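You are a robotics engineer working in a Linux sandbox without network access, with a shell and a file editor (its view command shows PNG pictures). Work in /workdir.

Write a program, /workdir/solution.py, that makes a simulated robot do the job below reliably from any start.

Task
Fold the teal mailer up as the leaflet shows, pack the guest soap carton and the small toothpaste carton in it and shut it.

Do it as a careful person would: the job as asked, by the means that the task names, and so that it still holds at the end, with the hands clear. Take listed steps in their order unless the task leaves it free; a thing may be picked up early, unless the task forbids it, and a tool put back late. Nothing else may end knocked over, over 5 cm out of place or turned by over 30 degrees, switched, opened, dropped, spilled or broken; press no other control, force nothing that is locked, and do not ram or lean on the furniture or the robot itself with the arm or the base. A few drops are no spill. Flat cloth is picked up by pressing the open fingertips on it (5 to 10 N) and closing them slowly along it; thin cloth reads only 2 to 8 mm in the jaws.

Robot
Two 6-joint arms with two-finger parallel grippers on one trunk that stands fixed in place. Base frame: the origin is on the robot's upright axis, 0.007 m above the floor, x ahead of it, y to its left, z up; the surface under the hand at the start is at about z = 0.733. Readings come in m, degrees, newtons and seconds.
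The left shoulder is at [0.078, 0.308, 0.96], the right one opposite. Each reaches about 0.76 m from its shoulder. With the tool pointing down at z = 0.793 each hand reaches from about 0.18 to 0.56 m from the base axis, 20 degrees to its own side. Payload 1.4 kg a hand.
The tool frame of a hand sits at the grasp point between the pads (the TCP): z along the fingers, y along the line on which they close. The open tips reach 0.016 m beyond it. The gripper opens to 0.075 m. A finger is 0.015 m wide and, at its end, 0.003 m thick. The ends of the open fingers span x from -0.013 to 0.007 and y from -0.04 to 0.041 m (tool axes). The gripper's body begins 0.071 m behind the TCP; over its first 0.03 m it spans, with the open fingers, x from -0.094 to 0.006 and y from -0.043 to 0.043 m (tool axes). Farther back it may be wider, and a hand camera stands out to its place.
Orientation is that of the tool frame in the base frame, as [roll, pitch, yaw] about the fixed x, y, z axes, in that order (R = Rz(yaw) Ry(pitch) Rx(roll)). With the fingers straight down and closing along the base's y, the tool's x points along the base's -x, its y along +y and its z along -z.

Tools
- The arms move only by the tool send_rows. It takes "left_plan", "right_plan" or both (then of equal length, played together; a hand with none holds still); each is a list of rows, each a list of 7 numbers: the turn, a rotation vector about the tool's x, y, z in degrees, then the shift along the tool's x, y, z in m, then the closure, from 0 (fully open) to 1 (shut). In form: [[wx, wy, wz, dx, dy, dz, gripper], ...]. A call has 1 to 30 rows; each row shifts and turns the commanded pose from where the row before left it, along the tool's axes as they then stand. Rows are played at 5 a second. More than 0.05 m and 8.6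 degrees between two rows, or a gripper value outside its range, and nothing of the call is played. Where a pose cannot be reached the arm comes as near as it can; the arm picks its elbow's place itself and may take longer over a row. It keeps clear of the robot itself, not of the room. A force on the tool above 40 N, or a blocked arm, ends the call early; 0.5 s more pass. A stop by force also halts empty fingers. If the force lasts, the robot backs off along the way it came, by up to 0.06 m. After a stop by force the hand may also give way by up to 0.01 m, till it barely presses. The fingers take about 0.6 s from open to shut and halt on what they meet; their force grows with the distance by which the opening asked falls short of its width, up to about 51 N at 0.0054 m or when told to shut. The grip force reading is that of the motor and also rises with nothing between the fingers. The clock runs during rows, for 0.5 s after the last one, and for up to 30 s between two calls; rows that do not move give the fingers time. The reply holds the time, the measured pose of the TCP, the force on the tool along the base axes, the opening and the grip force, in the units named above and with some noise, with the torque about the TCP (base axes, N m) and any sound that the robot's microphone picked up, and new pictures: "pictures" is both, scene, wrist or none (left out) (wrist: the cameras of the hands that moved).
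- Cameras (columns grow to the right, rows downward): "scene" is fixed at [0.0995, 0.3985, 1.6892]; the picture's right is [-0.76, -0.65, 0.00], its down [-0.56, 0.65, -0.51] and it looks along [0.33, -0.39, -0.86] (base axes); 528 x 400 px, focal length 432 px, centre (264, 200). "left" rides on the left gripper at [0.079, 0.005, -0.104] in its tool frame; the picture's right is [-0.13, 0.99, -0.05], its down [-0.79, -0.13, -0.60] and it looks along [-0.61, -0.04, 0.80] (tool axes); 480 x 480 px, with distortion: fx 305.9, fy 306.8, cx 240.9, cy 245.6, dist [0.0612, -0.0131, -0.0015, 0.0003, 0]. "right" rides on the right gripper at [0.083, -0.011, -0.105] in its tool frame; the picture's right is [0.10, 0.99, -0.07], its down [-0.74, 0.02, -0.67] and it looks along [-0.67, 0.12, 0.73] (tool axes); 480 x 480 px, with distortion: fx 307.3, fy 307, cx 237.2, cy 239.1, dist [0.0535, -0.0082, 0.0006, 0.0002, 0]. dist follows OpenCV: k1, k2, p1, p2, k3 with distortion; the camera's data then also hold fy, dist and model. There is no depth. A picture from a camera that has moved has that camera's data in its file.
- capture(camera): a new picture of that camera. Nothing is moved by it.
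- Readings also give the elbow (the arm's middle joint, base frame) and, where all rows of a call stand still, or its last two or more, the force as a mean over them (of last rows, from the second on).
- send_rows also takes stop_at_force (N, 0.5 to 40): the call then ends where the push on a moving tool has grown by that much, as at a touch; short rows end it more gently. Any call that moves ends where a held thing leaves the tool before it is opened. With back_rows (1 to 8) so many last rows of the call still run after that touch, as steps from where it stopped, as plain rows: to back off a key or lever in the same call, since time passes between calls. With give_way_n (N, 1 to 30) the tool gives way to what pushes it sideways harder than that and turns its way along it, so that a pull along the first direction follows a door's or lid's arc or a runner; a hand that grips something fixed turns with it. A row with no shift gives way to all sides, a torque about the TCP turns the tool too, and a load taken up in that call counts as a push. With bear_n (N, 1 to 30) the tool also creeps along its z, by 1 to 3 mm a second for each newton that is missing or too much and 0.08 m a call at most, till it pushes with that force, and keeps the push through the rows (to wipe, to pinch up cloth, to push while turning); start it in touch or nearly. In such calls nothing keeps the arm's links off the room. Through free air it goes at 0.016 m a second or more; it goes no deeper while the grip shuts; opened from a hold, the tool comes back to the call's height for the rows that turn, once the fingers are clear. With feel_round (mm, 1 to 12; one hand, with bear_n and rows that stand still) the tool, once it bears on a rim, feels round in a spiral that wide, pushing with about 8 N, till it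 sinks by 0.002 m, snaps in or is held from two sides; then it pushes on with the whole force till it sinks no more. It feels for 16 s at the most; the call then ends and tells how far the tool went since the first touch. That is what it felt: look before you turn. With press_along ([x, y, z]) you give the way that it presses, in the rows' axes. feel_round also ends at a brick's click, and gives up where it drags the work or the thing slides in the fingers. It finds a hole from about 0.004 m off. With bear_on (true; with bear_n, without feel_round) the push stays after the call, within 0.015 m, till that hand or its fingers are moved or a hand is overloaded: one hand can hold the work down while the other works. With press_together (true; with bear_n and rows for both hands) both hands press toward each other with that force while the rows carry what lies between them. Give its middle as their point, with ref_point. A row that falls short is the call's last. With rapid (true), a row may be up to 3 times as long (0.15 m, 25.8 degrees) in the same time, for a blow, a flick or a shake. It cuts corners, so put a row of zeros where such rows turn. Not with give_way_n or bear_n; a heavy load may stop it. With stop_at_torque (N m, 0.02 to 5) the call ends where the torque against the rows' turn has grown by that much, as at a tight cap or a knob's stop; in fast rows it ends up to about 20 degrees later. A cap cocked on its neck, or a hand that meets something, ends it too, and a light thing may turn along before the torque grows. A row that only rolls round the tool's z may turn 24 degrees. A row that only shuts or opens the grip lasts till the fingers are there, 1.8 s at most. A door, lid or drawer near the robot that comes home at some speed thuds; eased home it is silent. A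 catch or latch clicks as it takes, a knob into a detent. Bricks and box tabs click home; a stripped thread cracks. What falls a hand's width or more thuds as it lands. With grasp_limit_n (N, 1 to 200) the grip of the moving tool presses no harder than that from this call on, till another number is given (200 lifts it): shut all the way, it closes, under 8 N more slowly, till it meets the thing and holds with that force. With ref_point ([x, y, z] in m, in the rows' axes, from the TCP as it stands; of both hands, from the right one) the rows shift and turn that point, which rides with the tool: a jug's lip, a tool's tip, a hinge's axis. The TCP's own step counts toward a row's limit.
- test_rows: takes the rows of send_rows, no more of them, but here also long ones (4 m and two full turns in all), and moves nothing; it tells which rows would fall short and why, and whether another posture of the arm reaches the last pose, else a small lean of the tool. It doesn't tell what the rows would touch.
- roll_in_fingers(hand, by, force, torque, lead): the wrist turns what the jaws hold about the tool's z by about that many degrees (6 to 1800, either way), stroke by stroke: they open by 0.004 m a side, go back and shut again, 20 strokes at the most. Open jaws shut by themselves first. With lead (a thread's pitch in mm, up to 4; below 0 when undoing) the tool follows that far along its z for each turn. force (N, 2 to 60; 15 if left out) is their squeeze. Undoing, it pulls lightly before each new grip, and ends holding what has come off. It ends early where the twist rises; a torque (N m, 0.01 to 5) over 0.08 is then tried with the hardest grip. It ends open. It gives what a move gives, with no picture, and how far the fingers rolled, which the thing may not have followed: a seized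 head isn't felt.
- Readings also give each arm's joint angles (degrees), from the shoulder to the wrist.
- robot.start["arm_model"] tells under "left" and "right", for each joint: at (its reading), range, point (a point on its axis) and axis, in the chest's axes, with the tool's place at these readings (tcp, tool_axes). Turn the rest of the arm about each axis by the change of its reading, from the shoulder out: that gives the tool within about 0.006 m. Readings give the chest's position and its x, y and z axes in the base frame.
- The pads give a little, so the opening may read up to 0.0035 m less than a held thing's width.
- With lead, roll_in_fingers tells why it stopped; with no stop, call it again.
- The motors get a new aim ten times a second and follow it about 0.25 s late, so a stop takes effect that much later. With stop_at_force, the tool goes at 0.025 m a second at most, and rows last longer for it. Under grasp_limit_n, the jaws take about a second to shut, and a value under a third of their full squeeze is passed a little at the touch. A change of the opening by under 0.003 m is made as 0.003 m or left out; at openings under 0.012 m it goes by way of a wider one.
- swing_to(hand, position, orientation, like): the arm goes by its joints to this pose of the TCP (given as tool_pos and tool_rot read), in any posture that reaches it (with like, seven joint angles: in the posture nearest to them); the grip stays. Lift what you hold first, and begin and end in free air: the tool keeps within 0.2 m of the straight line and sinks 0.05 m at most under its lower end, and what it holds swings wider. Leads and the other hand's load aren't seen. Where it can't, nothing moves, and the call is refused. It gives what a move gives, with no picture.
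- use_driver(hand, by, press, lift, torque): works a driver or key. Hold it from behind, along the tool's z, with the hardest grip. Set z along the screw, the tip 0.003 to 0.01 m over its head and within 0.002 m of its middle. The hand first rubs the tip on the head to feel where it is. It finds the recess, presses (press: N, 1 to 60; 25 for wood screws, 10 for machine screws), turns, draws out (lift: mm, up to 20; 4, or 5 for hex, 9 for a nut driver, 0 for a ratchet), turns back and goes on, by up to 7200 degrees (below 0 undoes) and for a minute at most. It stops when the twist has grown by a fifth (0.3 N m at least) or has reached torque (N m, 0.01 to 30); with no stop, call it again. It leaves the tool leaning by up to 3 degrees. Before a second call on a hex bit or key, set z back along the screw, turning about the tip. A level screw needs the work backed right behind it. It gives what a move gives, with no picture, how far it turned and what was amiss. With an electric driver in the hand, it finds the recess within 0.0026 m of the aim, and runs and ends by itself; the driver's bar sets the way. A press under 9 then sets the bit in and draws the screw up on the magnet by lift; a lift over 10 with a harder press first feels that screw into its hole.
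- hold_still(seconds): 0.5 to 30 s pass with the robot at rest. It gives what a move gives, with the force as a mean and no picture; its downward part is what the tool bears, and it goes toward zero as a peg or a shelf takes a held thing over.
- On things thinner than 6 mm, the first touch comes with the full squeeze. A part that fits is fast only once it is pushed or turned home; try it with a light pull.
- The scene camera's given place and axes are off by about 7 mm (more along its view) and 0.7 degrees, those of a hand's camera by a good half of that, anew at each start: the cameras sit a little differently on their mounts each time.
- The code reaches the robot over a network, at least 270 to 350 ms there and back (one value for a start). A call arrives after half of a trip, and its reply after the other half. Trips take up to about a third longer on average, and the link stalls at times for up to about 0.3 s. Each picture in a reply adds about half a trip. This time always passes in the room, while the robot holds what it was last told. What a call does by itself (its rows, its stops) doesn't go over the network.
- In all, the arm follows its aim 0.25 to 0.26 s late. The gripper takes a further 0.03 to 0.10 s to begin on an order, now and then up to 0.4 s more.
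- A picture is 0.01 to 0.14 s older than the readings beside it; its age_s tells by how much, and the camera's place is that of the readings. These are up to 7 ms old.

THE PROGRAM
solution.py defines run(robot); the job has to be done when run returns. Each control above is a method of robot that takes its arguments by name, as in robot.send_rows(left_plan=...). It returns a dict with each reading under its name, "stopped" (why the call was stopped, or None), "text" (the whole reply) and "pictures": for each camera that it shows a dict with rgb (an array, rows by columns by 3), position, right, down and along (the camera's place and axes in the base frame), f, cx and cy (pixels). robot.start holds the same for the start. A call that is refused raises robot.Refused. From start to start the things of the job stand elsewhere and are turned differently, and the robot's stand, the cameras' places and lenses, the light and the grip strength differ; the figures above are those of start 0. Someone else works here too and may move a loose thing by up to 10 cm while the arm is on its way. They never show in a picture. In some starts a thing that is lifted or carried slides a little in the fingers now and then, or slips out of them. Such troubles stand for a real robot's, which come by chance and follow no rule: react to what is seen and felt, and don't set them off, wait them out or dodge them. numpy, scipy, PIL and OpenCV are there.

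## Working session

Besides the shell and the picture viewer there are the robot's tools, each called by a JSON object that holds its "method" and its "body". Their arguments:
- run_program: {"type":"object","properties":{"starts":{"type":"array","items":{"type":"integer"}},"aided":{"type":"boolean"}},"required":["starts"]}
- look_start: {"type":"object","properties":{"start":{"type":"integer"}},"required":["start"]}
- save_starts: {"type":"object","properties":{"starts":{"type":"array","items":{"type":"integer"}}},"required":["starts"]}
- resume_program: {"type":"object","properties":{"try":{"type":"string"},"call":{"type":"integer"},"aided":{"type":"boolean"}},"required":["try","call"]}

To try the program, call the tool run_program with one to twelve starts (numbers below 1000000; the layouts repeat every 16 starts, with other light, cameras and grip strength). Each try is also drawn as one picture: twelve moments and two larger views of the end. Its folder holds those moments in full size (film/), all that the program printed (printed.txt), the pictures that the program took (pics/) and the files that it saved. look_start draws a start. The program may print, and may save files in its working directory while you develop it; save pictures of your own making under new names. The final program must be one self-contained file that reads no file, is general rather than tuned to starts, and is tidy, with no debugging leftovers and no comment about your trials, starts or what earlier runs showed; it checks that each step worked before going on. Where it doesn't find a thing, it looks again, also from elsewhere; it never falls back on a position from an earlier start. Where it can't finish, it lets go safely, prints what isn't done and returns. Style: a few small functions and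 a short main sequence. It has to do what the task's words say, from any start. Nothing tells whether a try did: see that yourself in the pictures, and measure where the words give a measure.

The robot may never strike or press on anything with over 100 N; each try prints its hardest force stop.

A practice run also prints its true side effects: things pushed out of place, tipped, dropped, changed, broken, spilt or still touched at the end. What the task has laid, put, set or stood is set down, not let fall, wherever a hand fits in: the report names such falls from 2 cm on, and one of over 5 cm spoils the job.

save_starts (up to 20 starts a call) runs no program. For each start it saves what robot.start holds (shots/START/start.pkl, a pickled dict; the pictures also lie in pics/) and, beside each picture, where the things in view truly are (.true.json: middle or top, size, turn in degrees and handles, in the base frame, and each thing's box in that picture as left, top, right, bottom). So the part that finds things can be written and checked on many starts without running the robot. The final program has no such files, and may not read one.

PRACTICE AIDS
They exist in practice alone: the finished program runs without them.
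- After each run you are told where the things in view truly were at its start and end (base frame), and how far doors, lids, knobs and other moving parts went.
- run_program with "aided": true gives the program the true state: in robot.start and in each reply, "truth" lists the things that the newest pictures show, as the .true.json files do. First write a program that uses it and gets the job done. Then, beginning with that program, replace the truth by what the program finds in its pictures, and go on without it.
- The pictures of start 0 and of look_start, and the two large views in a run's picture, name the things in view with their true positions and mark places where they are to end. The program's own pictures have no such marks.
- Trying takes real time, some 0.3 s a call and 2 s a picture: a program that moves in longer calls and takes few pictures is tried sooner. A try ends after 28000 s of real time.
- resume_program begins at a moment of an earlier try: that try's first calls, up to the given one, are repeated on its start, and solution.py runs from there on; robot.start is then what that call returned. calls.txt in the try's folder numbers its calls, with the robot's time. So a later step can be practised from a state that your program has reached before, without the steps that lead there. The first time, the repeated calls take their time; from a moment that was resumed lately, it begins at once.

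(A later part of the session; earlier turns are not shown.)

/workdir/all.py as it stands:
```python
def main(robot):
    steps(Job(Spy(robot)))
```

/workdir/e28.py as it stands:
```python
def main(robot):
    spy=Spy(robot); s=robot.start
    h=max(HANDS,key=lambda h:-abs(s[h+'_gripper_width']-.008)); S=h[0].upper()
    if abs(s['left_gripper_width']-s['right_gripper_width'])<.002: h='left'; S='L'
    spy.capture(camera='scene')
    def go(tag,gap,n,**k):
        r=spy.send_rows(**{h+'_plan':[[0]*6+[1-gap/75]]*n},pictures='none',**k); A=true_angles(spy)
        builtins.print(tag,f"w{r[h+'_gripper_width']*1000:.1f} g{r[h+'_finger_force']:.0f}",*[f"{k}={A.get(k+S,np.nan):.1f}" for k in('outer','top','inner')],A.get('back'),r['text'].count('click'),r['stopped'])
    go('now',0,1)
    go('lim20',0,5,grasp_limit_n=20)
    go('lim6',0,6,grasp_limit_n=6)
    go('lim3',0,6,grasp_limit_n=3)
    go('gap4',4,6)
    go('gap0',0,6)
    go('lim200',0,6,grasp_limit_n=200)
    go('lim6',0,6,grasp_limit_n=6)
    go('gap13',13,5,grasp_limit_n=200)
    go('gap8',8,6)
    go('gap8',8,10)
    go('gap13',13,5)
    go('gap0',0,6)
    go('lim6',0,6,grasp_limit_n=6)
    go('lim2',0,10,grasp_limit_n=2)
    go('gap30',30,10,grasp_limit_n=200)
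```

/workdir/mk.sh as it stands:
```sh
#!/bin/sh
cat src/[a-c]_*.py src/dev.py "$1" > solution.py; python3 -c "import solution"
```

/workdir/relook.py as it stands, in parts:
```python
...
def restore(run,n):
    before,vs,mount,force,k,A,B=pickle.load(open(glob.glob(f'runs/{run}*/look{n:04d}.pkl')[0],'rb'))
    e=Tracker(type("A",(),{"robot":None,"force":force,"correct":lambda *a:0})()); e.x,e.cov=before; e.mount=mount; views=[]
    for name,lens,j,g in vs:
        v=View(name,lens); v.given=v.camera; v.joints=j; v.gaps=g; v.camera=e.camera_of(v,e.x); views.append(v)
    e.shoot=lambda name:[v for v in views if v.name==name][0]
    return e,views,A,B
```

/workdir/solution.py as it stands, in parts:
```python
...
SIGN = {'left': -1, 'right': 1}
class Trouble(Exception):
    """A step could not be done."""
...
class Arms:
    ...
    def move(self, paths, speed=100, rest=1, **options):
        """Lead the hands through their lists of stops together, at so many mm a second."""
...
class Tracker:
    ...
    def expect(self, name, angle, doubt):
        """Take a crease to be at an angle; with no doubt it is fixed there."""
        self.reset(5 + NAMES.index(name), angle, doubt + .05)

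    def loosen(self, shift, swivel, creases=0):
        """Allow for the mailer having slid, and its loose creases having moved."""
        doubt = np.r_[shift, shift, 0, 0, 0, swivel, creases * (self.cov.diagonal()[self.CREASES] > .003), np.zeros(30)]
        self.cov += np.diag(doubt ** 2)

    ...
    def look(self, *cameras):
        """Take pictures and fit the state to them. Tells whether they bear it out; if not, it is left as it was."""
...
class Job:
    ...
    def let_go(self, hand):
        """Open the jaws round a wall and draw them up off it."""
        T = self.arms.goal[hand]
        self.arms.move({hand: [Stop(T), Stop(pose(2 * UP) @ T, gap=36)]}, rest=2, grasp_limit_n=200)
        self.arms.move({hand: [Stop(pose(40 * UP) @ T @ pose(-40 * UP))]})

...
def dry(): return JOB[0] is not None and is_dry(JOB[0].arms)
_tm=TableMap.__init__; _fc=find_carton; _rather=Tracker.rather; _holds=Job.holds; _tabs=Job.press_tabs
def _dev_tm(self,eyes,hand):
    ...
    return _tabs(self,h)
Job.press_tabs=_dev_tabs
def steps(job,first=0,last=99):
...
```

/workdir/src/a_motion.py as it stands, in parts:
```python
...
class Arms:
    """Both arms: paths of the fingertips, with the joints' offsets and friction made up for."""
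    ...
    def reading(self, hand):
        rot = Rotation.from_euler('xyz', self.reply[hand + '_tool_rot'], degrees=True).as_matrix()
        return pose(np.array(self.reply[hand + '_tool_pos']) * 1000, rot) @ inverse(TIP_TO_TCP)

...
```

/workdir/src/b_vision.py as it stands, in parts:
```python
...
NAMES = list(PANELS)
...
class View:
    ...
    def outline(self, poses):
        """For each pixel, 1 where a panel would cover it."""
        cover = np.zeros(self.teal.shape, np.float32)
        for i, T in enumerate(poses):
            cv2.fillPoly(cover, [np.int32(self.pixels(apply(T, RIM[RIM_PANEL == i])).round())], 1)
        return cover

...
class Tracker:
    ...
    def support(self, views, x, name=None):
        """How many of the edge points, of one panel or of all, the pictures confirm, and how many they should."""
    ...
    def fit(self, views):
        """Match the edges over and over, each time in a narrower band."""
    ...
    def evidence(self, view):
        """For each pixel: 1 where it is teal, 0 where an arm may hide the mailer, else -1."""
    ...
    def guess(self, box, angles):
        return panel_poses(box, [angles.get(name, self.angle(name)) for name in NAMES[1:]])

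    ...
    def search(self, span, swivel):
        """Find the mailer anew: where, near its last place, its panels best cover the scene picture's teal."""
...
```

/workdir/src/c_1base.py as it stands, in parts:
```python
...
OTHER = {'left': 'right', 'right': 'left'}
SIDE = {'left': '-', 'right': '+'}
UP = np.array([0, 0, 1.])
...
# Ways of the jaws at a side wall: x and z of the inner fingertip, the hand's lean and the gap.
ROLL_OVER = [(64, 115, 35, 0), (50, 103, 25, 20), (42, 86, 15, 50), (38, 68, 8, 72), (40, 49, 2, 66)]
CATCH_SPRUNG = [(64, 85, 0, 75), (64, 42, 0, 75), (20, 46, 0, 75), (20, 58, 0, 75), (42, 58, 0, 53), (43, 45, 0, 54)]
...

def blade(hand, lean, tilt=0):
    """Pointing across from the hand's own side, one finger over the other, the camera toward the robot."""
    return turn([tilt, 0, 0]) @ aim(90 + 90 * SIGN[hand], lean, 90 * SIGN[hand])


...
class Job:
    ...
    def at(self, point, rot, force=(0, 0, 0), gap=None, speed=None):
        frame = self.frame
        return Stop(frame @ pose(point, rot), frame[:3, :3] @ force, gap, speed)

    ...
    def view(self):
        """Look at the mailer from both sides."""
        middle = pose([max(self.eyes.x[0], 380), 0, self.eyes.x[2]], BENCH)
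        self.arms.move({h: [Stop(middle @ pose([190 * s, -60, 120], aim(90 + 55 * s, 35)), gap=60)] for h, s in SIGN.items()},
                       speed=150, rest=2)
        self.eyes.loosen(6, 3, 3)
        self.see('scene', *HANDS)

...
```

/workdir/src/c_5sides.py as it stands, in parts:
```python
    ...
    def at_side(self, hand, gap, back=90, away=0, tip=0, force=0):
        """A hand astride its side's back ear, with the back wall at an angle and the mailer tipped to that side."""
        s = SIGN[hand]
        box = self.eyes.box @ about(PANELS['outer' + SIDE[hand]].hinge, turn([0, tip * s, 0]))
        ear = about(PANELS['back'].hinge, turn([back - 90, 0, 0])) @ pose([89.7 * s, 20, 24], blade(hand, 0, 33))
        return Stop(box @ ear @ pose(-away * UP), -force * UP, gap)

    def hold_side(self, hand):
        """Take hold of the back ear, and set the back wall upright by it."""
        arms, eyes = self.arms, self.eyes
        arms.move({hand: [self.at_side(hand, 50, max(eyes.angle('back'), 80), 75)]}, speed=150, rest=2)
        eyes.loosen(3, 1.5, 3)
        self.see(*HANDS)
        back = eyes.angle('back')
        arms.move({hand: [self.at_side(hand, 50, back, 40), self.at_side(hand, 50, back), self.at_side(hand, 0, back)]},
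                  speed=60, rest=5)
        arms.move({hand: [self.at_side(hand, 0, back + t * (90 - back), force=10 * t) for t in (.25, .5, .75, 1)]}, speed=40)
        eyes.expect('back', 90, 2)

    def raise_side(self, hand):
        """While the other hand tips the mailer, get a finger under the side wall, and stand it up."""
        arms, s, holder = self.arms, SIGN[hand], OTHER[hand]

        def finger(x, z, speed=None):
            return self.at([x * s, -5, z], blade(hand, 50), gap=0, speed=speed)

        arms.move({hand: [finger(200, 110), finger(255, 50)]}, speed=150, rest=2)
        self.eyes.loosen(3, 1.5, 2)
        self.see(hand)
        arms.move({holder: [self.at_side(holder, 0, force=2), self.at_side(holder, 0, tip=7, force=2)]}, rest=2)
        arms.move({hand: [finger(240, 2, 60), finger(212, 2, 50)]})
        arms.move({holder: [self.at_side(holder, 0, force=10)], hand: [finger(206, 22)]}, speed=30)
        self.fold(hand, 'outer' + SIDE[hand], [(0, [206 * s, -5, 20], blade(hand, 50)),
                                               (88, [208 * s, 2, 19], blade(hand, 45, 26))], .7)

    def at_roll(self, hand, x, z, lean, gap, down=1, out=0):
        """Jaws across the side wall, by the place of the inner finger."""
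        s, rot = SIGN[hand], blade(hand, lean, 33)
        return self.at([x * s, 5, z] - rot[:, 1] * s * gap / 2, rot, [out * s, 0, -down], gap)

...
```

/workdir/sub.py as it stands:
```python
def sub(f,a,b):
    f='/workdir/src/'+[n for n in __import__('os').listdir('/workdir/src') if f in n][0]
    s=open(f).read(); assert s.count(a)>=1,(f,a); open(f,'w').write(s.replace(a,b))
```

```bash
cd /workdir
python3 - <<'EOF'
s=open('e28.py').read()
s=s[:s.index("    go('now'")]
s=s.replace("def go(tag,gap,n,**k):","def go(tag,gap,n,dz=0,**k):\n        d=list(Arms(spy).reading(h)[2,:3]*dz/1000/n)").replace("[0]*6","[0]*3+d")
s=s.replace("A.get('back'),","A.get('back'),r[h+'_tool_pos'][2],r[h+'_force'],")
s+='''    go('now',0,1)
    go('gap13',14,4,grasp_limit_n=200)
    go('gap0',0,5)
    go('lim4',0,3,grasp_limit_n=4)
    for i in range(5): go('down',0,3,-5)
    go('up',0,3,20)
    go('gap30',30,10,grasp_limit_n=200)
'''
open('e28.py','w').write(s)
EOF
./mk.sh e28.py
```

```text
(no output)
```

{"method": "resume_program", "body": {"try": "065_start1", "call": 237, "aided": true}}

```text
start 1: the program ran to its end; ended at 476 s after 12 calls; force stops 0; side effects: gift box left back ear is still touched; gift box lid is still touched; picture: runs/071_start1/film.png
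truly, at the start (base frame, m): teal mailer middle [0.503, 0.091, 0.741], turned -8.0 degrees; guest soap carton middle [0.384, 0.393, 0.75], turned 153.0 degrees; teal mailer inside top [0.504, 0.095, 0.743], turned -8.0 degrees; small toothpaste carton middle [0.527, -0.141, 0.751], turned 20.0 degrees; teal mailer left lid wing middle [0.425, 0.28, 0.741], turned to 0.0 degrees (shut 90.0, open 0.0); teal mailer tuck flap middle [0.541, 0.346, 0.741], turned to -0.0 degrees (shut 90.0, open 0.0); teal mailer left back ear middle [0.402, 0.194, 0.741], turned to 0.0 degrees (shut 90.0, open 0.0); teal mailer lid middle [0.529, 0.264, 0.741], turned to -0.0 degrees (shut 90.0, open 0.0)
truly, at the end (base frame, m): teal mailer middle [0.429, 0.004, 0.742], turned -92.0 degrees; guest soap carton middle [0.471, 0.461, 0.75], turned 180.0 degrees; small toothpaste carton middle [0.469, -0.401, 0.751], turned 0.0 degrees; teal mailer right outer wall middle [0.426, -0.089, 0.773], turned to 89.7 degrees (shut 90.0, open 0.0); teal mailer right inner wall middle [0.426, -0.082, 0.775], turned to 102.3 degrees (shut 90.0, open 0.0); teal mailer left back ear middle [0.463, 0.093, 0.772], turned to 91.0 degrees (shut 90.0, open 0.0); teal mailer right front ear middle [0.393, -0.085, 0.773], turned to 89.5 degrees (shut 90.0, open 0.0); teal mailer left front ear middle [0.398, 0.094, 0.773], turned to 92.9 degrees (shut 90.0, open 0.0); teal mailer right wall top middle [0.426, -0.086, 0.805], turned to 76.8 degrees (shut 90.0, open 0.0); teal mailer left outer wall middle [0.432, 0.129, 0.742], turned to 0.6 degrees (shut 90.0, open 0.0); teal mailer left wall top middle [0.433, 0.164, 0.742], turned to 0.0 degrees (shut 90.0, open 0.0); teal mailer left lid wing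 middle [0.493, 0.108, 0.86], turned to -0.0 degrees (shut 90.0, open 0.0); teal mailer back wall middle [0.486, 0.003, 0.773], turned to 88.6 degrees (shut 90.0, open 0.0); teal mailer front wall middle [0.37, 0.006, 0.773], turned to 86.5 degrees (shut 90.0, open 0.0); teal mailer left inner wall middle [0.434, 0.198, 0.743], turned to 0.0 degrees (shut 90.0, open 0.0); teal mailer right lid wing middle [0.487, -0.103, 0.86], turned to 0.3 degrees (shut 90.0, open 0.0)
truly, parts that move: teal mailer left lid wing turns from 90 (shut) to 0 (open) degrees: 0 at the start, 0 to 0 on the way, -0 at the end; teal mailer tuck flap turns from 90 (shut) to 0 (open) degrees: -0 at the start, -0 to -0 on the way, -0 at the end; teal mailer left back ear turns from 90 (shut) to 0 (open) degrees: 0 at the start, 0 to 91.6 on the way, 91 at the end; teal mailer lid turns from 90 (shut) to 0 (open) degrees: -0 at the start, -0 to -0 on the way, -0 at the end; teal mailer right outer wall turns from 90 (shut) to 0 (open) degrees: 90.1 at the start, 89.7 to 90.1 on the way, 89.7 at the end; teal mailer right inner wall turns from 90 (shut) to 0 (open) degrees: 112 at the start, 102.3 to 112 on the way, 102.3 at the end; teal mailer right back ear turns from 90 (shut) to 0 (open) degrees: 89.6 at the start, 89.5 to 89.6 on the way, 89.5 at the end; teal mailer right front ear turns from 90 (shut) to 0 (open) degrees: 89.6 at the start, 89.5 to 89.6 on the way, 89.5 at the end
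now w8.4 g40 outer=90.1 top=68.1 inner=112.0 88.7 0.7666 [2.6, 2.8, -2.5] 0 None
gap13 w14.6 g1 outer=89.8 top=69.5 inner=108.4 88.7 0.7663 [2.1, 3.6, -0.8] 0 None
gap0 w8.4 g58 outer=90.0 top=73.9 inner=106.4 88.5 0.7665 [1.8, 1.0, 0.0] 0 None
lim4 w9.3 g6 outer=89.8 top=74.1 inner=106.1 88.5 0.7666 [3.5, 3.2, 0.4] 0 None
down w9.3 g8 outer=89.8 top=74.2 inner=106.0 88.5 0.7661 [2.1, 2.1, 0.1] 0 None
down w9.3 g7 outer=89.8 top=74.5 inner=105.7 88.5 0.7654 [0.4, 1.1, 0.7] 0 None
down w9.3 g7 outer=89.9 top=74.9 inner=105.3 88.6 0.765 [-0.7, 2.4, 5.9] 0 None
down w9.3 g8 outer=90.0 top=75.5 inner=104.7 88.6 0.7645 [-3.5, -0.1, 7.6] 0 None
down w9.3 g7 outer=90.0 top=76.5 inner=103.8 88.6 0.764 [-3.7, -0.9, 9.1] 0 None
up w9.3 g7 outer=90.0 top=76.8 inner=103.5 88.6 0.7655 [0.7, 1.7, 1.7] 0 None
gap30 w30.4 g0 outer=89.7 top=76.8 inner=102.3 88.6 0.7632 [0.4, 1.4, -0.4] 0 None
```

```bash
cd /workdir && python3 - <<'EOF'
s=open('e28.py').read()
s=s[:s.index("    go('now'")]
s+='''    go('now',0,30)
    go('gap13',13,5,grasp_limit_n=200)
    go('gap8',8,6)
    go('gap0',0,5)
    go('lim2',0,3,grasp_limit_n=2)
    for i in range(5): go('down',0,5,-7)
    go('wait',0,10)
    go('up',0,3,25)
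    go('gap30',30,10,grasp_limit_n=200)
'''
open('e28.py','w').write(s)
EOF
./mk.sh e28.py
```

```text
(no output)
```

{"method": "resume_program", "body": {"try": "065_start1", "call": 237, "aided": true}}

```text
start 1: the program ran to its end; ended at 490 s after 14 calls; force stops 0; side effects: gift box is still touched; gift box left back ear is still touched; gift box lid is still touched; picture: runs/072_start1/film.png
truly, at the start (base frame, m): teal mailer middle [0.503, 0.091, 0.741], turned -8.0 degrees; guest soap carton middle [0.384, 0.393, 0.75], turned 153.0 degrees; teal mailer inside top [0.504, 0.095, 0.743], turned -8.0 degrees; small toothpaste carton middle [0.527, -0.141, 0.751], turned 20.0 degrees; teal mailer left lid wing middle [0.425, 0.28, 0.741], turned to 0.0 degrees (shut 90.0, open 0.0); teal mailer tuck flap middle [0.541, 0.346, 0.741], turned to -0.0 degrees (shut 90.0, open 0.0); teal mailer left back ear middle [0.402, 0.194, 0.741], turned to 0.0 degrees (shut 90.0, open 0.0); teal mailer lid middle [0.529, 0.264, 0.741], turned to -0.0 degrees (shut 90.0, open 0.0)
truly, at the end (base frame, m): teal mailer middle [0.43, 0.004, 0.741], turned -91.0 degrees; guest soap carton middle [0.471, 0.461, 0.75], turned 180.0 degrees; small toothpaste carton middle [0.469, -0.401, 0.751], turned 0.0 degrees; teal mailer right outer wall middle [0.428, -0.089, 0.773], turned to 89.6 degrees (shut 90.0, open 0.0); teal mailer right inner wall middle [0.428, -0.082, 0.775], turned to 99.5 degrees (shut 90.0, open 0.0); teal mailer left back ear middle [0.464, 0.093, 0.772], turned to 90.6 degrees (shut 90.0, open 0.0); teal mailer right front ear middle [0.395, -0.085, 0.773], turned to 89.5 degrees (shut 90.0, open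 0.0); teal mailer left front ear middle [0.399, 0.093, 0.773], turned to 92.9 degrees (shut 90.0, open 0.0); teal mailer right wall top middle [0.428, -0.086, 0.805], turned to 79.8 degrees (shut 90.0, open 0.0); teal mailer left outer wall middle [0.432, 0.129, 0.742], turned to 0.7 degrees (shut 90.0, open 0.0); teal mailer left wall top middle [0.433, 0.164, 0.742], turned to 0.0 degrees (shut 90.0, open 0.0); teal mailer left lid wing middle [0.492, 0.108, 0.86], turned to -0.0 degrees (shut 90.0, open 0.0); teal mailer back wall middle [0.487, 0.003, 0.773], turned to 88.8 degrees (shut 90.0, open 0.0); teal mailer left inner wall middle [0.434, 0.198, 0.743], turned to 0.0 degrees (shut 90.0, open 0.0); teal mailer front wall middle [0.372, 0.005, 0.773], turned to 87.9 degrees (shut 90.0, open 0.0); teal mailer right lid wing middle [0.488, -0.103, 0.86], turned to 0.3 degrees (shut 90.0, open 0.0)
truly, parts that move: teal mailer left lid wing turns from 90 (shut) to 0 (open) degrees: 0 at the start, 0 to 0 on the way, -0 at the end; teal mailer tuck flap turns from 90 (shut) to 0 (open) degrees: -0 at the start, -0 to -0 on the way, -0 at the end; teal mailer left back ear turns from 90 (shut) to 0 (open) degrees: 0 at the start, 0 to 91.6 on the way, 90.6 at the end; teal mailer lid turns from 90 (shut) to 0 (open) degrees: -0 at the start, -0 to -0 on the way, -0 at the end; teal mailer right outer wall turns from 90 (shut) to 0 (open) degrees: 90.1 at the start, 89.6 to 90.2 on the way, 89.6 at the end; teal mailer right inner wall turns from 90 (shut) to 0 (open) degrees: 112 at the start, 99.5 to 112 on the way, 99.5 at the end; teal mailer right back ear turns from 90 (shut) to 0 (open) degrees: 89.6 at the start, 89.5 to 89.8 on the way, 89.5 at the end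; teal mailer right front ear turns from 90 (shut) to 0 (open) degrees: 89.6 at the start, 89.5 to 89.8 on the way, 89.5 at the end
now w8.4 g40 outer=90.1 top=68.1 inner=112.0 88.7 0.7667 [2.4, 2.6, -2.3] 0 None
gap13 w12.7 g0 outer=89.9 top=69.3 inner=109.4 88.7 0.7666 [3.1, 3.1, -2.2] 0 None
gap8 w9.0 g11 outer=90.1 top=69.8 inner=110.3 88.7 0.7666 [2.6, 1.5, -0.2] 0 None
gap0 w8.4 g58 outer=90.0 top=69.7 inner=110.4 88.7 0.7666 [3.0, 1.9, 0.4] 0 None
lim2 w9.3 g6 outer=90.0 top=69.7 inner=110.3 88.7 0.7668 [4.5, 3.1, 0.2] 0 None
down w9.3 g6 outer=90.0 top=70.0 inner=110.0 88.7 0.7661 [1.5, 2.6, -0.1] 0 None
down w9.3 g7 outer=90.0 top=70.5 inner=109.6 88.7 0.7652 [0.2, 0.7, 3.9] 0 None
down w9.3 g6 outer=90.0 top=73.6 inner=106.5 88.8 0.7644 [-1.8, 0.6, 7.4] 0 None
down w9.3 g5 outer=90.0 top=79.8 inner=100.5 88.8 0.7618 [-3.3, -0.4, 8.5] 2 None
down w9.3 g5 outer=90.2 top=79.8 inner=100.5 88.8 0.7601 [-6.1, -0.9, 12.9] 0 None
wait w9.3 g5 outer=90.2 top=79.8 inner=100.5 88.8 0.76 [-5.8, -1.5, 12.4] 0 None
up w9.3 g5 outer=90.2 top=79.8 inner=100.5 88.8 0.7622 [-0.6, 0.6, 2.2] 0 None
gap30 w30.4 g0 outer=89.6 top=79.8 inner=99.5 88.8 0.7623 [-0.1, -0.9, 0.7] 0 None
```

```bash
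cd /workdir
for d in 064_start5 064_start7 066_start5 064_start6 064_start4 064_start2; do echo == $d; grep -E "hold_side|raise_side" runs/$d/trace.txt | cut -c1-150 | grep -E "back=|bear"; grep -E "look" runs/$d/log.txt | grep -E "back=" | cut -c1-170 | tail -6; done
```

```text
== 064_start5
223 hold_side l-93,33,36 F0,0,-1 w2 back=56 bearL=90 wingL=0 yaw=-94
224 hold_side l-90,16,24 F1,2,-11 w2 back=80
230 raise_side l-96,21,26 F1,1,-4 w2 X=437 Y=-20 Z=759 bearL=84 lid=11 outerL=6 tilt=6 wingL=-1 yaw=-90
232 raise_side l-90,18,23 F0,1,-10 w2 r208,-18,19 F-1,1,-0 w0 Z=752 back=83 innerR=6 outerL=1 outerR=12 tilt=3 topR=7
[124] look s128/134 l153/167 r224/259 [391 -19  -5] err[-4  4 -1] front=86/85 back=85/83 lid=11/14 flap=3/1 fearR=-3/-1 bearR=-3/-1 fearL=-3/-1
[136] look s80/86 l168/185 r219/234 [391  -2 -61] err[-5  5  0] back=79/nan lid=13/14
[147] look s176/191 l191/216 r217/233 [421  -2 -90] err[-6  6  0] back=74/nan flap=0/nan fearR=-0/-1 bearR=0/-1
[167] look l33/35 r123/140 [423  -2 -90] err[-5  7 -1] back=66/66 bearR=80/85
[229] look r129/154 [421  -8 -94] err[-6  7 -1] front=91/86 back=81/80 bearL=74/90
== 064_start7
210 hold_side l-92,28,34 F-0,0,1 w2 back=61 bearL=90
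211 hold_side l-90,15,20 F-0,0,-10 w2 back=83
[133] look s71/76 l177/196 r209/228 [423   0 -90] err[2 2 0] back=83/nan
[153] look l20/21 r105/127 [424   0 -90] err[4 2 0] back=70/68 bearR=88/84
[209] look l90/115 r36/60 [425  -7 -94] err[3 2 0] back=68/67 bearL=87/77
[216] look r123/148 [425  -8 -94] err[2 1 0] back=84/84
[277] look s42/57 l134/149 r136/157 [429  -9 -93] err[3 0 0] back=88/nan
[381] look s69/78 l89/96 r154/161 [432 -14 -85] err[ 5  3 -1] back=92/91 lid=89/92 flap=90/88
== 066_start5
219 hold_side l-89,-4,97 F-0,-1,1 w51 X=427 Y=-15 Z=749 back=66 bearL=74 bearR=85 fearL=94 fearR=93 front=91 lid=13 sx=447 sy=396 syaw=180 sz=758 yaw=
223 hold_side l-93,33,36 F0,0,-0 w2 back=56 bearL=90
224 hold_side l-90,16,23 F0,1,-11 w2 back=80
230 raise_side l-96,20,25 F1,1,-3 w2 X=434 Y=-17 Z=759 bearL=86 lid=12 outerL=6 tilt=6 yaw=-92
232 raise_side l-89,18,22 F0,1,-10 w2 r208,-8,19 F-1,0,0 w0 Z=752 back=83 innerR=6 outerL=1 outerR=11 tilt=3 topR=6
[229] look r132/155 [421  -8 -94] err[-7  7 -1] front=91/86 back=81/80 bearL=74/90
== 064_start6
234 hold_side l-92,36,39 F0,0,-2 w2 back=59 bearL=91
235 hold_side l-90,18,24 F0,1,-11 w2 back=87
[133] look s77/78 l121/128 r214/250 [413 -29  -6] err[ 2  2 -3] front=90/88 back=83/83 fearR=-11/-12 bearR=-7/-5 fearL=-12/-12
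[145] look s95/106 l150/163 r204/225 [418  -4 -61] err[ 1  2 -3] back=77/nan bearL=-4/-5
[156] look s143/147 l233/248 r243/253 [421   1 -89] err[ 1  1 -4] back=74/nan
[175] look l50/53 r174/192 [422   3 -89] err[ 2  3 -4] back=66/65 bearR=90/89
[214] look l131/153 r65/86 [423  -3 -91] err[-2  3 -4] back=63/63 flap=-3/nan bearL=77/80
[240] look r131/149 [425  -3 -91] err[ 0  3 -4] front=91/88 back=87/87 bearL=80/91
== 064_start4
238 hold_side l-92,35,36 F-0,-0,1 w2 back=58 bearL=90 wingL=1
239 hold_side l-90,18,22 F-0,-1,-9 w2 back=87
[137] look s213/219 l127/135 r202/218 [411 -30  -9] err[ 7  2 -1] front=91/88 back=82/82 fearR=-11/-13 bearR=-6/nan fearL=-12/-13
[160] look s211/219 l195/207 r212/225 [420   2 -89] err[ 7  1 -1] front=88/nan back=77/nan
[179] look l57/60 r134/154 [421   2 -89] err[ 8  2 -1] back=68/66 bearR=85/84
[218] look l150/174 r59/82 [418  -2 -91] err[ 5  1 -2] back=63/62 flap=-5/nan fearR=98/94 bearL=92/88
[244] look r121/144 [417  -4 -92] err[ 4 -1 -2] back=87/87 fearL=86/92 bearL=94/91
[383] look s48/60 l173/187 r118/131 [411  -1 -95] err[ 7  0 -2] back=90/90 lid=23/23 flap=74/73 topR=81/86 innerR=99/93 wingR=106/104 topL=81/88 innerL=99/92 wingL=104/10
== 064_start2
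221 hold_side l-91,33,36 F0,0,-1 w2 back=62
222 hold_side l-91,17,22 F-0,-1,-9 w2 back=87
[121] look s241/250 l137/156 r220/231 [409 -32  -7] err[ 3 -8 -4] front=89/88 back=82/83 fearR=-13/-12 bearR=-6/nan fearL=-11/-12 bearL=-4/-5
[144] look s155/167 l223/238 r216/228 [421   0 -90] err[ 3 -8 -3] back=76/nan bearR=-3/-5
[164] look l56/59 r141/160 [420   0 -90] err[ 5 -7 -4] back=68/66 bearR=84/88
[227] look r115/138 [414  -4 -92] err[  0 -10  -4] front=92/88 back=88/87
```

```bash
cd /workdir && python3 - <<'EOF'
from sub import sub
s=open('src/c_5sides.py').read()
a=s.index("    def at_roll(")
s=s[:a]+'''    def at_roll(self, hand, x, z, lean, gap, force=1):
        """Jaws across the side wall, by the place of the inner finger."""
        s, rot = SIGN[hand], blade(hand, lean, 33)
        return self.at([x * s, 5, z] - rot[:, 1] * s * gap / 2, rot, -force * UP, gap)

    def seat_tabs(self, hand):
        """Squeeze the side wall flat; then, with the lightest grip, draw its inner layer down till both tabs click."""
        arms = self.arms
        for _ in range(5):
            arms.move({hand: [self.at_roll(hand, 88, 18, 0, 0)]}, rest=4)
            for force in 3, 7, 11, 15, 19:
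                arms.move({hand: [self.at_roll(hand, 88, 13, 0, 0, force)]}, rest=4, grasp_limit_n=2)
                if arms.clicks >= 2:
                    return
            arms.move({hand: [self.at_roll(hand, 88, 16, 0, 0), self.at_roll(hand, 78, 20, 0, 18)]}, rest=3, grasp_limit_n=200)
        raise Trouble(f'the tabs of the {hand} wall do not go into their slots')

    def fold_side(self, hand):
        """Stand the side wall up and roll it over the ears with one finger, the other backing it."""
        self.hold_side(OTHER[hand])
        self.let_go(hand)
        self.arms.clicks = 0
        self.raise_side(hand)
        for spot in ROLL_OVER:
            self.arms.move({hand: [self.at_roll(hand, *spot)]}, speed=40)
        self.seat_tabs(hand)
        for name, angle in ('outer', 90), ('top', 81), ('inner', 99), ('front ear', 90), ('back ear', 90):
            self.eyes.expect(name + SIDE[hand], angle, 0)
        self.let_go(hand)
        self.eyes.loosen(4, 2, 1)
        self.eyes.look(hand)

    def fold_sides(self):
        for hand in 'right', 'left':
            self.fold_side(hand)
        self.let_go('right')
        self.view()
'''
open('src/c_5sides.py','w').write(s)
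sub('5sides',"""        eyes.expect('back', 90, 2)
""","""        eyes.expect('back', 87, 4)
        eyes.expect('back ear' + SIDE[hand], 90, 0)
""")
sub('5sides',"""        arms.move({holder: [self.at_side(holder, 0, force=2), self.at_side(holder, 0, tip=7, force=2)]}, rest=2)
        arms.move({hand: [finger(240, 2, 60), finger(212, 2, 50)]})
        arms.move({holder: [self.at_side(holder, 0, force=10)], hand: [finger(206, 22)]}, speed=30)
""","""        back = 90 + np.clip(87 - self.eyes.angle('back'), 0, 12)
        self.eyes.expect('back', 88, 2)
        arms.move({holder: [hold(0, 10), hold(0, 2), hold(7, 2)]}, rest=2)
        arms.move({hand: [finger(240, 2, 60), finger(212, 2, 50)]})
        arms.move({holder: [hold(0, 10)], hand: [finger(206, 22)]}, speed=30)
""")
sub('5sides',"""speed=speed)

        arms.move({hand: [finger(200""","""speed=speed)

        def hold(tip, force):
            return self.at_side(holder, 0, back, tip=tip, force=force)

        arms.move({hand: [finger(200""")
s=open('src/c_1base.py').read()
a=s.index('ROLL_OVER ='); b=s.index('\n\ndef blade')
s=s[:a]+'''ROLL_OVER = [(64, 115, 35, 0), (50, 103, 25, 20), (42, 86, 15, 50), (38, 68, 8, 72), (40, 49, 2, 66),
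             (47, 32, 0, 54), (59, 22, 0, 39), (68, 20, 0, 28)]
'''+s[b:]
open('src/c_1base.py','w').write(s)
sub('dev',"; _tabs=Job.press_tabs","; _tabs=Job.seat_tabs")
sub('dev',"Job.press_tabs=_dev_tabs","Job.seat_tabs=_dev_tabs")
EOF
grep -n "fold_side\b\|def fold_side" -A8 runs/064_start7/solution.py | head -50; grep -E "^2[3-5][0-9] " runs/064_start7/trace.txt | cut -c1-140
```

```text
1061:    def fold_sides(self):
1062-        for hand in 'right', 'left':
1063-            self.hold_side(OTHER[hand])
1064-            self.let_go(hand)
1065-            self.arms.clicks = 0
1066-            self.raise_side(hand)
1067-            self.roll_side(hand)
1068-            self.eyes.loosen(4, 2, 1)
1069-            self.see(hand)
230 roll_side r65,-6,36 F1,1,-3 w54 bearR=89 innerR=38 outerR=88 topR=90
231 roll_side r73,-5,20 F1,-1,0 w39 innerR=61
232 roll_side r77,-5,15 F1,0,-2 w26 innerR=73
233 roll_side r83,-4,13 F1,-1,2 w9 innerR=107 outerR=90 topR=74
234 let_go r88,-8,15 F0,0,1 w36 innerR=105
235 let_go r85,-26,92 F0,0,-1 w36
236 see topR=75
237 press_tabs r87,-15,69 F-1,0,0 w0
238 press_tabs r87,-15,64 F-2,0,-15 w0 innerR=99 topR=80
239 press_tabs r85,-9,108 F-3,1,-2 w0
240 hold_side r90,-14,93 F-0,0,-0 w50
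243 hold_side r89,19,28 F-0,1,-2 w9 wingR=-2
244 hold_side r88,18,27 F-0,1,-12 w9
245 let_go l-89,17,25 F1,2,-3 w36 back=85 bearL=77 fearL=90
246 let_go l-86,-0,102 F0,1,-3 w36 lid=2
247 raise_side l-257,-16,49 F0,-0,0 w0
249 raise_side r95,22,28 F-1,0,-3 w9 Z=756 tilt=7
250 raise_side l-210,-17,2 F-1,0,1 w0
251 raise_side l-205,-17,18 F-1,-0,1 w0 r90,20,26 F-0,1,-12 w9 Z=745 innerL=6 outerL=12 tilt=0 topL=6
252 fold l-192,-17,50 F-1,-0,2 w0 innerL=8 outerL=23 topL=9
253 fold l-172,-15,76 F-1,-0,2 w0 bearL=80 outerL=39
254 fold l-144,-14,96 F-1,-0,2 w0 outerL=58
255 fold l-110,-11,108 F-1,0,2 w0 bearL=88 innerL=6 outerL=77 topL=7
256 fold l-78,-13,107 F-0,0,1 w0 bearL=90 innerL=11 outerL=90 topL=13
257 roll_side l-71,-12,105 F1,1,-1 w0 innerL=13 topL=23
258 roll_side l-62,-11,91 F-0,0,-0 w20 topL=46
259 roll_side l-62,-9,78 F-1,1,-1 w50 topL=64
```

```bash
cd /workdir && python3 - <<'EOF'
from sub import sub
sub('5sides',"back = 90 + np.clip(87 - self.eyes.angle('back'), 0, 12)","back = 90 + np.clip(87 - self.eyes.angle('back'), 0, 12 if hand == 'right' else 0)")
EOF
cat mont.py relook.py dry.py; grep -E "look|ck" runs/064_start4/log.txt | tail -16 | cut -c1-200; grep -E "look|ck" runs/064_start7/log.txt | tail -12 | cut -c1-200; ls runs/064_start4/pics | tail -22
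```

```text
import sys,glob,os
from PIL import Image,ImageDraw
# usage: mont.py rundir cols size name...   (hand pictures are turned upright)
d=sys.argv[1]
if not os.path.isdir(d): d=sorted(glob.glob(f'runs/{d}*'))[-1] if d!='L' else sorted(glob.glob('runs/*'),key=lambda s:int(s[5:].split('_')[0]))[-1]
cols=int(sys.argv[2]); S=int(sys.argv[3]); fs=[]
for n in sys.argv[4:]: fs+=sorted(glob.glob(f'{d}/pics/{n}.png')) or sorted(glob.glob(f'{d}/{n}.png')) or sorted(glob.glob(f'{d}/{n}.jpg'))
rows=(len(fs)+cols-1)//cols
W=Image.new('RGB',(S*cols,S*rows))
for i,f in enumerate(fs):
    im=Image.open(f).convert('RGB')
    if 'pics/' in f and 'scene' not in f: im=im.rotate(180)
    im=im.point(lambda v:int(255*(v/255)**.65))
    im=im.resize((S,S*im.height//im.width),Image.LANCZOS); ImageDraw.Draw(im).text((3,3),os.path.basename(f),fill=(255,255,0))
    W.paste(im,((i%cols)*S,(i//cols)*S))
W.save('v/a.png'); print(d,len(fs))
from solution import *
def restore(run,n):
    before,vs,mount,force,k,A,B=pickle.load(open(glob.glob(f'runs/{run}*/look{n:04d}.pkl')[0],'rb'))
    e=Tracker(type("A",(),{"robot":None,"force":force,"correct":lambda *a:0})()); e.x,e.cov=before; e.mount=mount; views=[]
    for name,lens,j,g in vs:
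        v=View(name,lens); v.given=v.camera; v.joints=j; v.gaps=g; v.camera=e.camera_of(v,e.x); views.append(v)
    e.shoot=lambda name:[v for v in views if v.name==name][0]
    return e,views,A,B
import sys,pickle,json,os
import solution as S
os.makedirs('/tmp/dry',exist_ok=True); os.chdir('/tmp/dry')
for s in sys.argv[1:]:
    d=pickle.load(open(f'/workdir/shots/{s}/start.pkl','rb')); d['truth']=list({t['name']:t for c in('scene','left','right') for t in json.load(open(f'/workdir/shots/{s}/pics/000_{c}.true.json'))['things']}.values())
    print('#### start',s); f=S.Fake(d,[x for x in d['truth'] if x['name']=='teal mailer'][0]['foot_top_z'][0]*1000); S.run(f); print('rows',f.rows,'calls',f.n)
   [266] TEXT ['heard: click, click']
[270] look l68/74 r54/68 [418   1 -93] err[ 6  0 -2] topR=81/85 innerR=99/94 fearL=86/92
[276] look l118/139 [416  -1 -93] err[ 4  0 -2] topR=81/85 innerR=99/95 bearL=89/nan
[297] look l72/80 [418  -1 -92] err[ 7  2 -2] topR=81/86 innerR=99/95 outerL=90/90 topL=81/79 innerL=99/100 fearL=90/90
   [298] TEXT ['heard: click, click']
[306] look s93/122 l134/149 r128/149 [419  -1 -92] err[ 8  2 -2] topR=81/85 innerR=99/94 topL=81/88 innerL=99/92
== ck 6 call 306
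[315] look s105/130 l17/17 [417  -1 -91] err[ 6  2 -2] topR=81/85 topL=81/88 innerL=99/92
== ck 7 call 321
[331] look s91/101 r13/13 [415  -3 -91] err[ 5  3 -2] flap=1/-1 topL=81/88 innerL=99/92
== ck 8 call 337
[341] look s68/83 l113/126 r120/139 [408  -6 -92] err[ 8  2 -2] topR=81/86 innerR=99/93 topL=81/88 innerL=99/92
[383] look s48/60 l173/187 r118/131 [411  -1 -95] err[ 7  0 -2] back=90/90 lid=23/23 flap=74/73 topR=81/86 innerR=99/93 wingR=106/104 topL=81/88 innerL=99/92 wingL=104/103
== ck 9 call 383
[404] look s82/85 l145/165 r83/94 [404  -2 -96] err[ 9 -1 -2] lid=89/92 flap=90/nan topR=81/86 innerR=99/93 topL=81/89 innerL=99/91
== ck 10 call 404
[277] look s42/57 l134/149 r136/157 [429  -9 -93] err[3 0 0] back=88/nan
== ck 6 call 277
[286] look s25/32 l10/11 [428  -8 -93] err[3 1 0] 
== ck 7 call 292
[304] look FAILED s0/0 r0/1 [428  -8 -93] err[-3  3  0] 
[308] look s0/0 l57/58 r0/1 [425   2 -90] err[-6 13  0] 
== ck 8 call 314
[318] look s38/46 l97/111 r142/156 [423  -7 -88] err[ 3  0 -1] lid=9/7
[360] look s46/56 l108/118 r142/156 [431 -16 -85] err[ 4  0 -1] lid=26/23 flap=71/71 wingR=93/89 wingL=104/103
== ck 9 call 360
[381] look s69/78 l89/96 r154/161 [432 -14 -85] err[ 5  3 -1] back=92/91 lid=89/92 flap=90/88
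== ck 10 call 381
368_scene.json
368_scene.png
369_right.json
369_right.png
377_scene.json
377_scene.png
378_left.json
378_left.png
379_right.json
379_right.png
421_scene.json
421_scene.png
422_left.json
422_left.png
423_right.json
423_right.png
443_scene.json
443_scene.png
444_left.json
444_left.png
445_right.json
445_right.png
```

```bash
cd /workdir && python3 mont.py runs/064_start4 3 400 '37[789]_*' '42[123]_*' '44[345]_*'
```

```text
runs/064_start4 9
```

View /workdir/v/a.png

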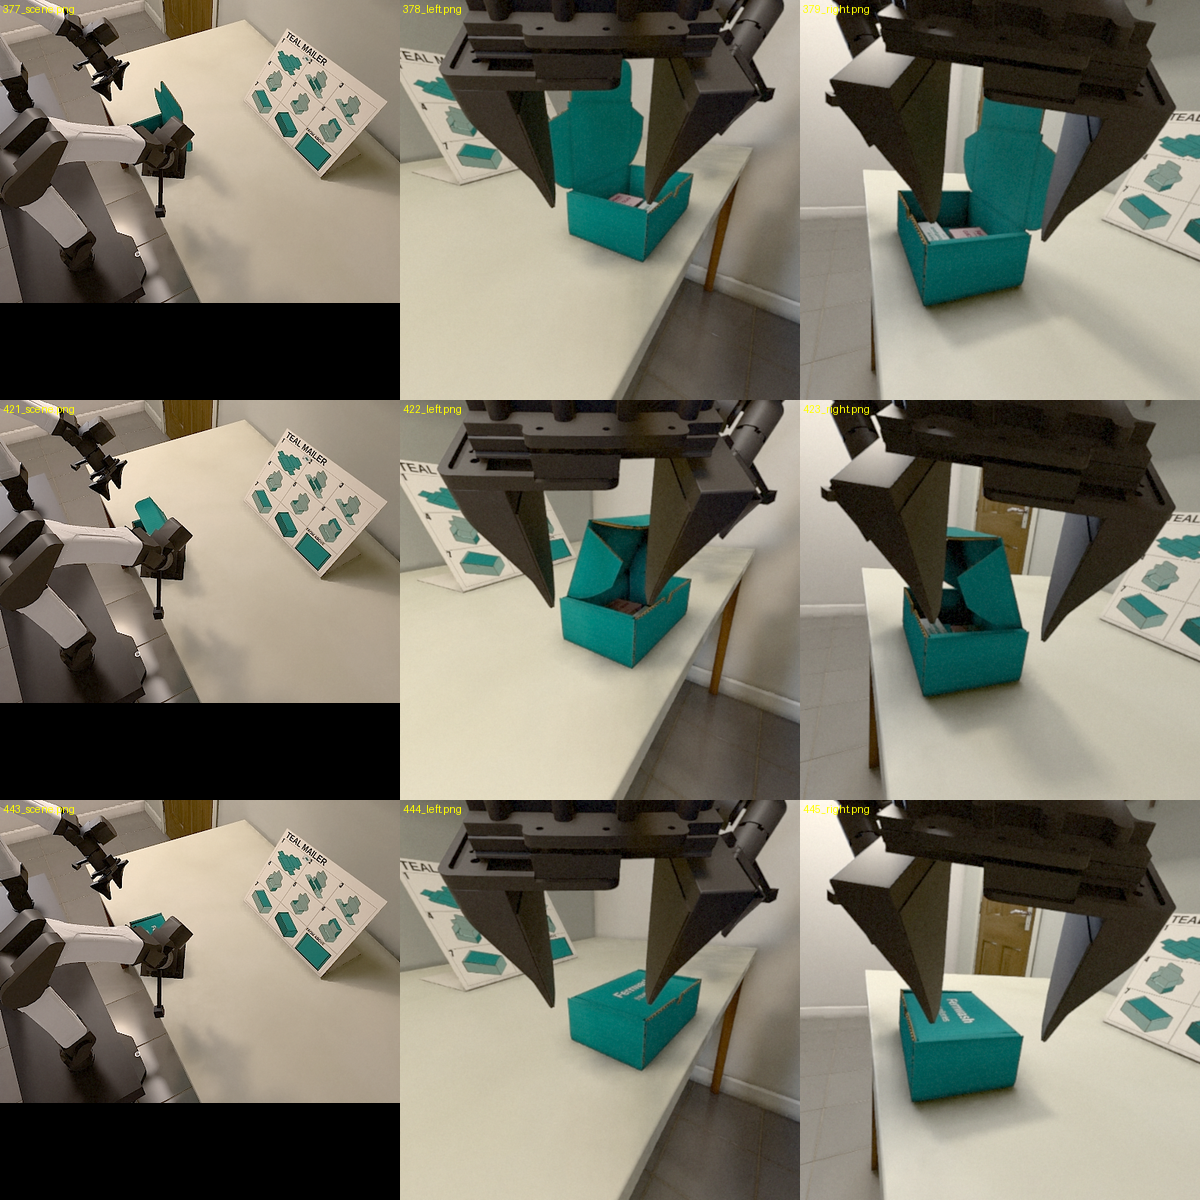

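```bash
cd /workdir && ./mk.sh all.py && cat > t20.py <<'EOF'
from relook import *
P=builtins.print
for run in '064_start1 064_start2 064_start4 064_start5 064_start6 064_start7'.split():
    tr=open(f'runs/{run}/log.txt').read()
    a,b=[int(re.search(f'ck {k} call (\\d+)',tr)[1]) for k in(4,5)]
    ns=[int(m[0]) for m in re.findall(r'\[(\d+)\] look (l\S+ r)',tr) if a<int(m[0])<=b]
    o=[]
    for n,name in zip(ns,('back ear+','front ear+','back ear-','front ear-')):
        e,views,A,B=restore(run,n); x,_=e.fit(views); e.x=x
        i=5+NAMES.index(name); y=x.copy(); y[i]=20
        ev=[e.evidence(v) for v in views]
        sc=[sum((w*v.outline(e.guess(e.box,{name:t}))).sum() for v,w in zip(views,ev)) for t in (0,20,45,x[i])]
        o.append('%d/%d'%e.support(views,x,name)+' (%d/%d)'%e.support(views,y,name)+str(np.int32(np.array(sc[:3])-sc[3])))
    P(run,*o)
EOF
python3 t20.py
```

```text
064_start1 23/32 (8/34)[-6331 -1978   -66] 14/15 (0/7)[-1655    -3    -2] 21/27 (6/34)[-5355 -1802   139] 16/16 (0/6)[-1440     0     0]
064_start2 21/30 (7/34)[-4658 -1647  -192] 14/15 (0/0)[-1313    -2    -1] 14/21 (7/34)[-4320 -1215   142] 15/17 (0/13)[-1200     0     0]
064_start4 17/20 (10/34)[-4498 -1375  -108] 15/16 (0/0)[-1522     3     0] 24/26 (8/34)[-3995 -1285    79] 10/14 (0/0)[-1134   -64   -66]
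064_start5 12/29 (5/31)[-5014 -1496   103] 15/16 (0/6)[-1308    -1     0] 15/22 (4/34)[-5097 -1788   -15] 14/15 (0/0)[-1492    -8    -6]
064_start6 19/20 (8/34)[-4442 -1476     7] 11/16 (0/4)[-1131     0     0] 26/31 (5/34)[-4958 -1915   -91] 14/15 (0/0)[-1471   -26   -26]
064_start7 16/25 (8/24)[-4664 -1222   -65] 14/15 (0/0)[-1500     0     0] 12/24 (2/34)[-5208 -1919  -139] 11/15 (0/0)[-1217  -102  -103]
```

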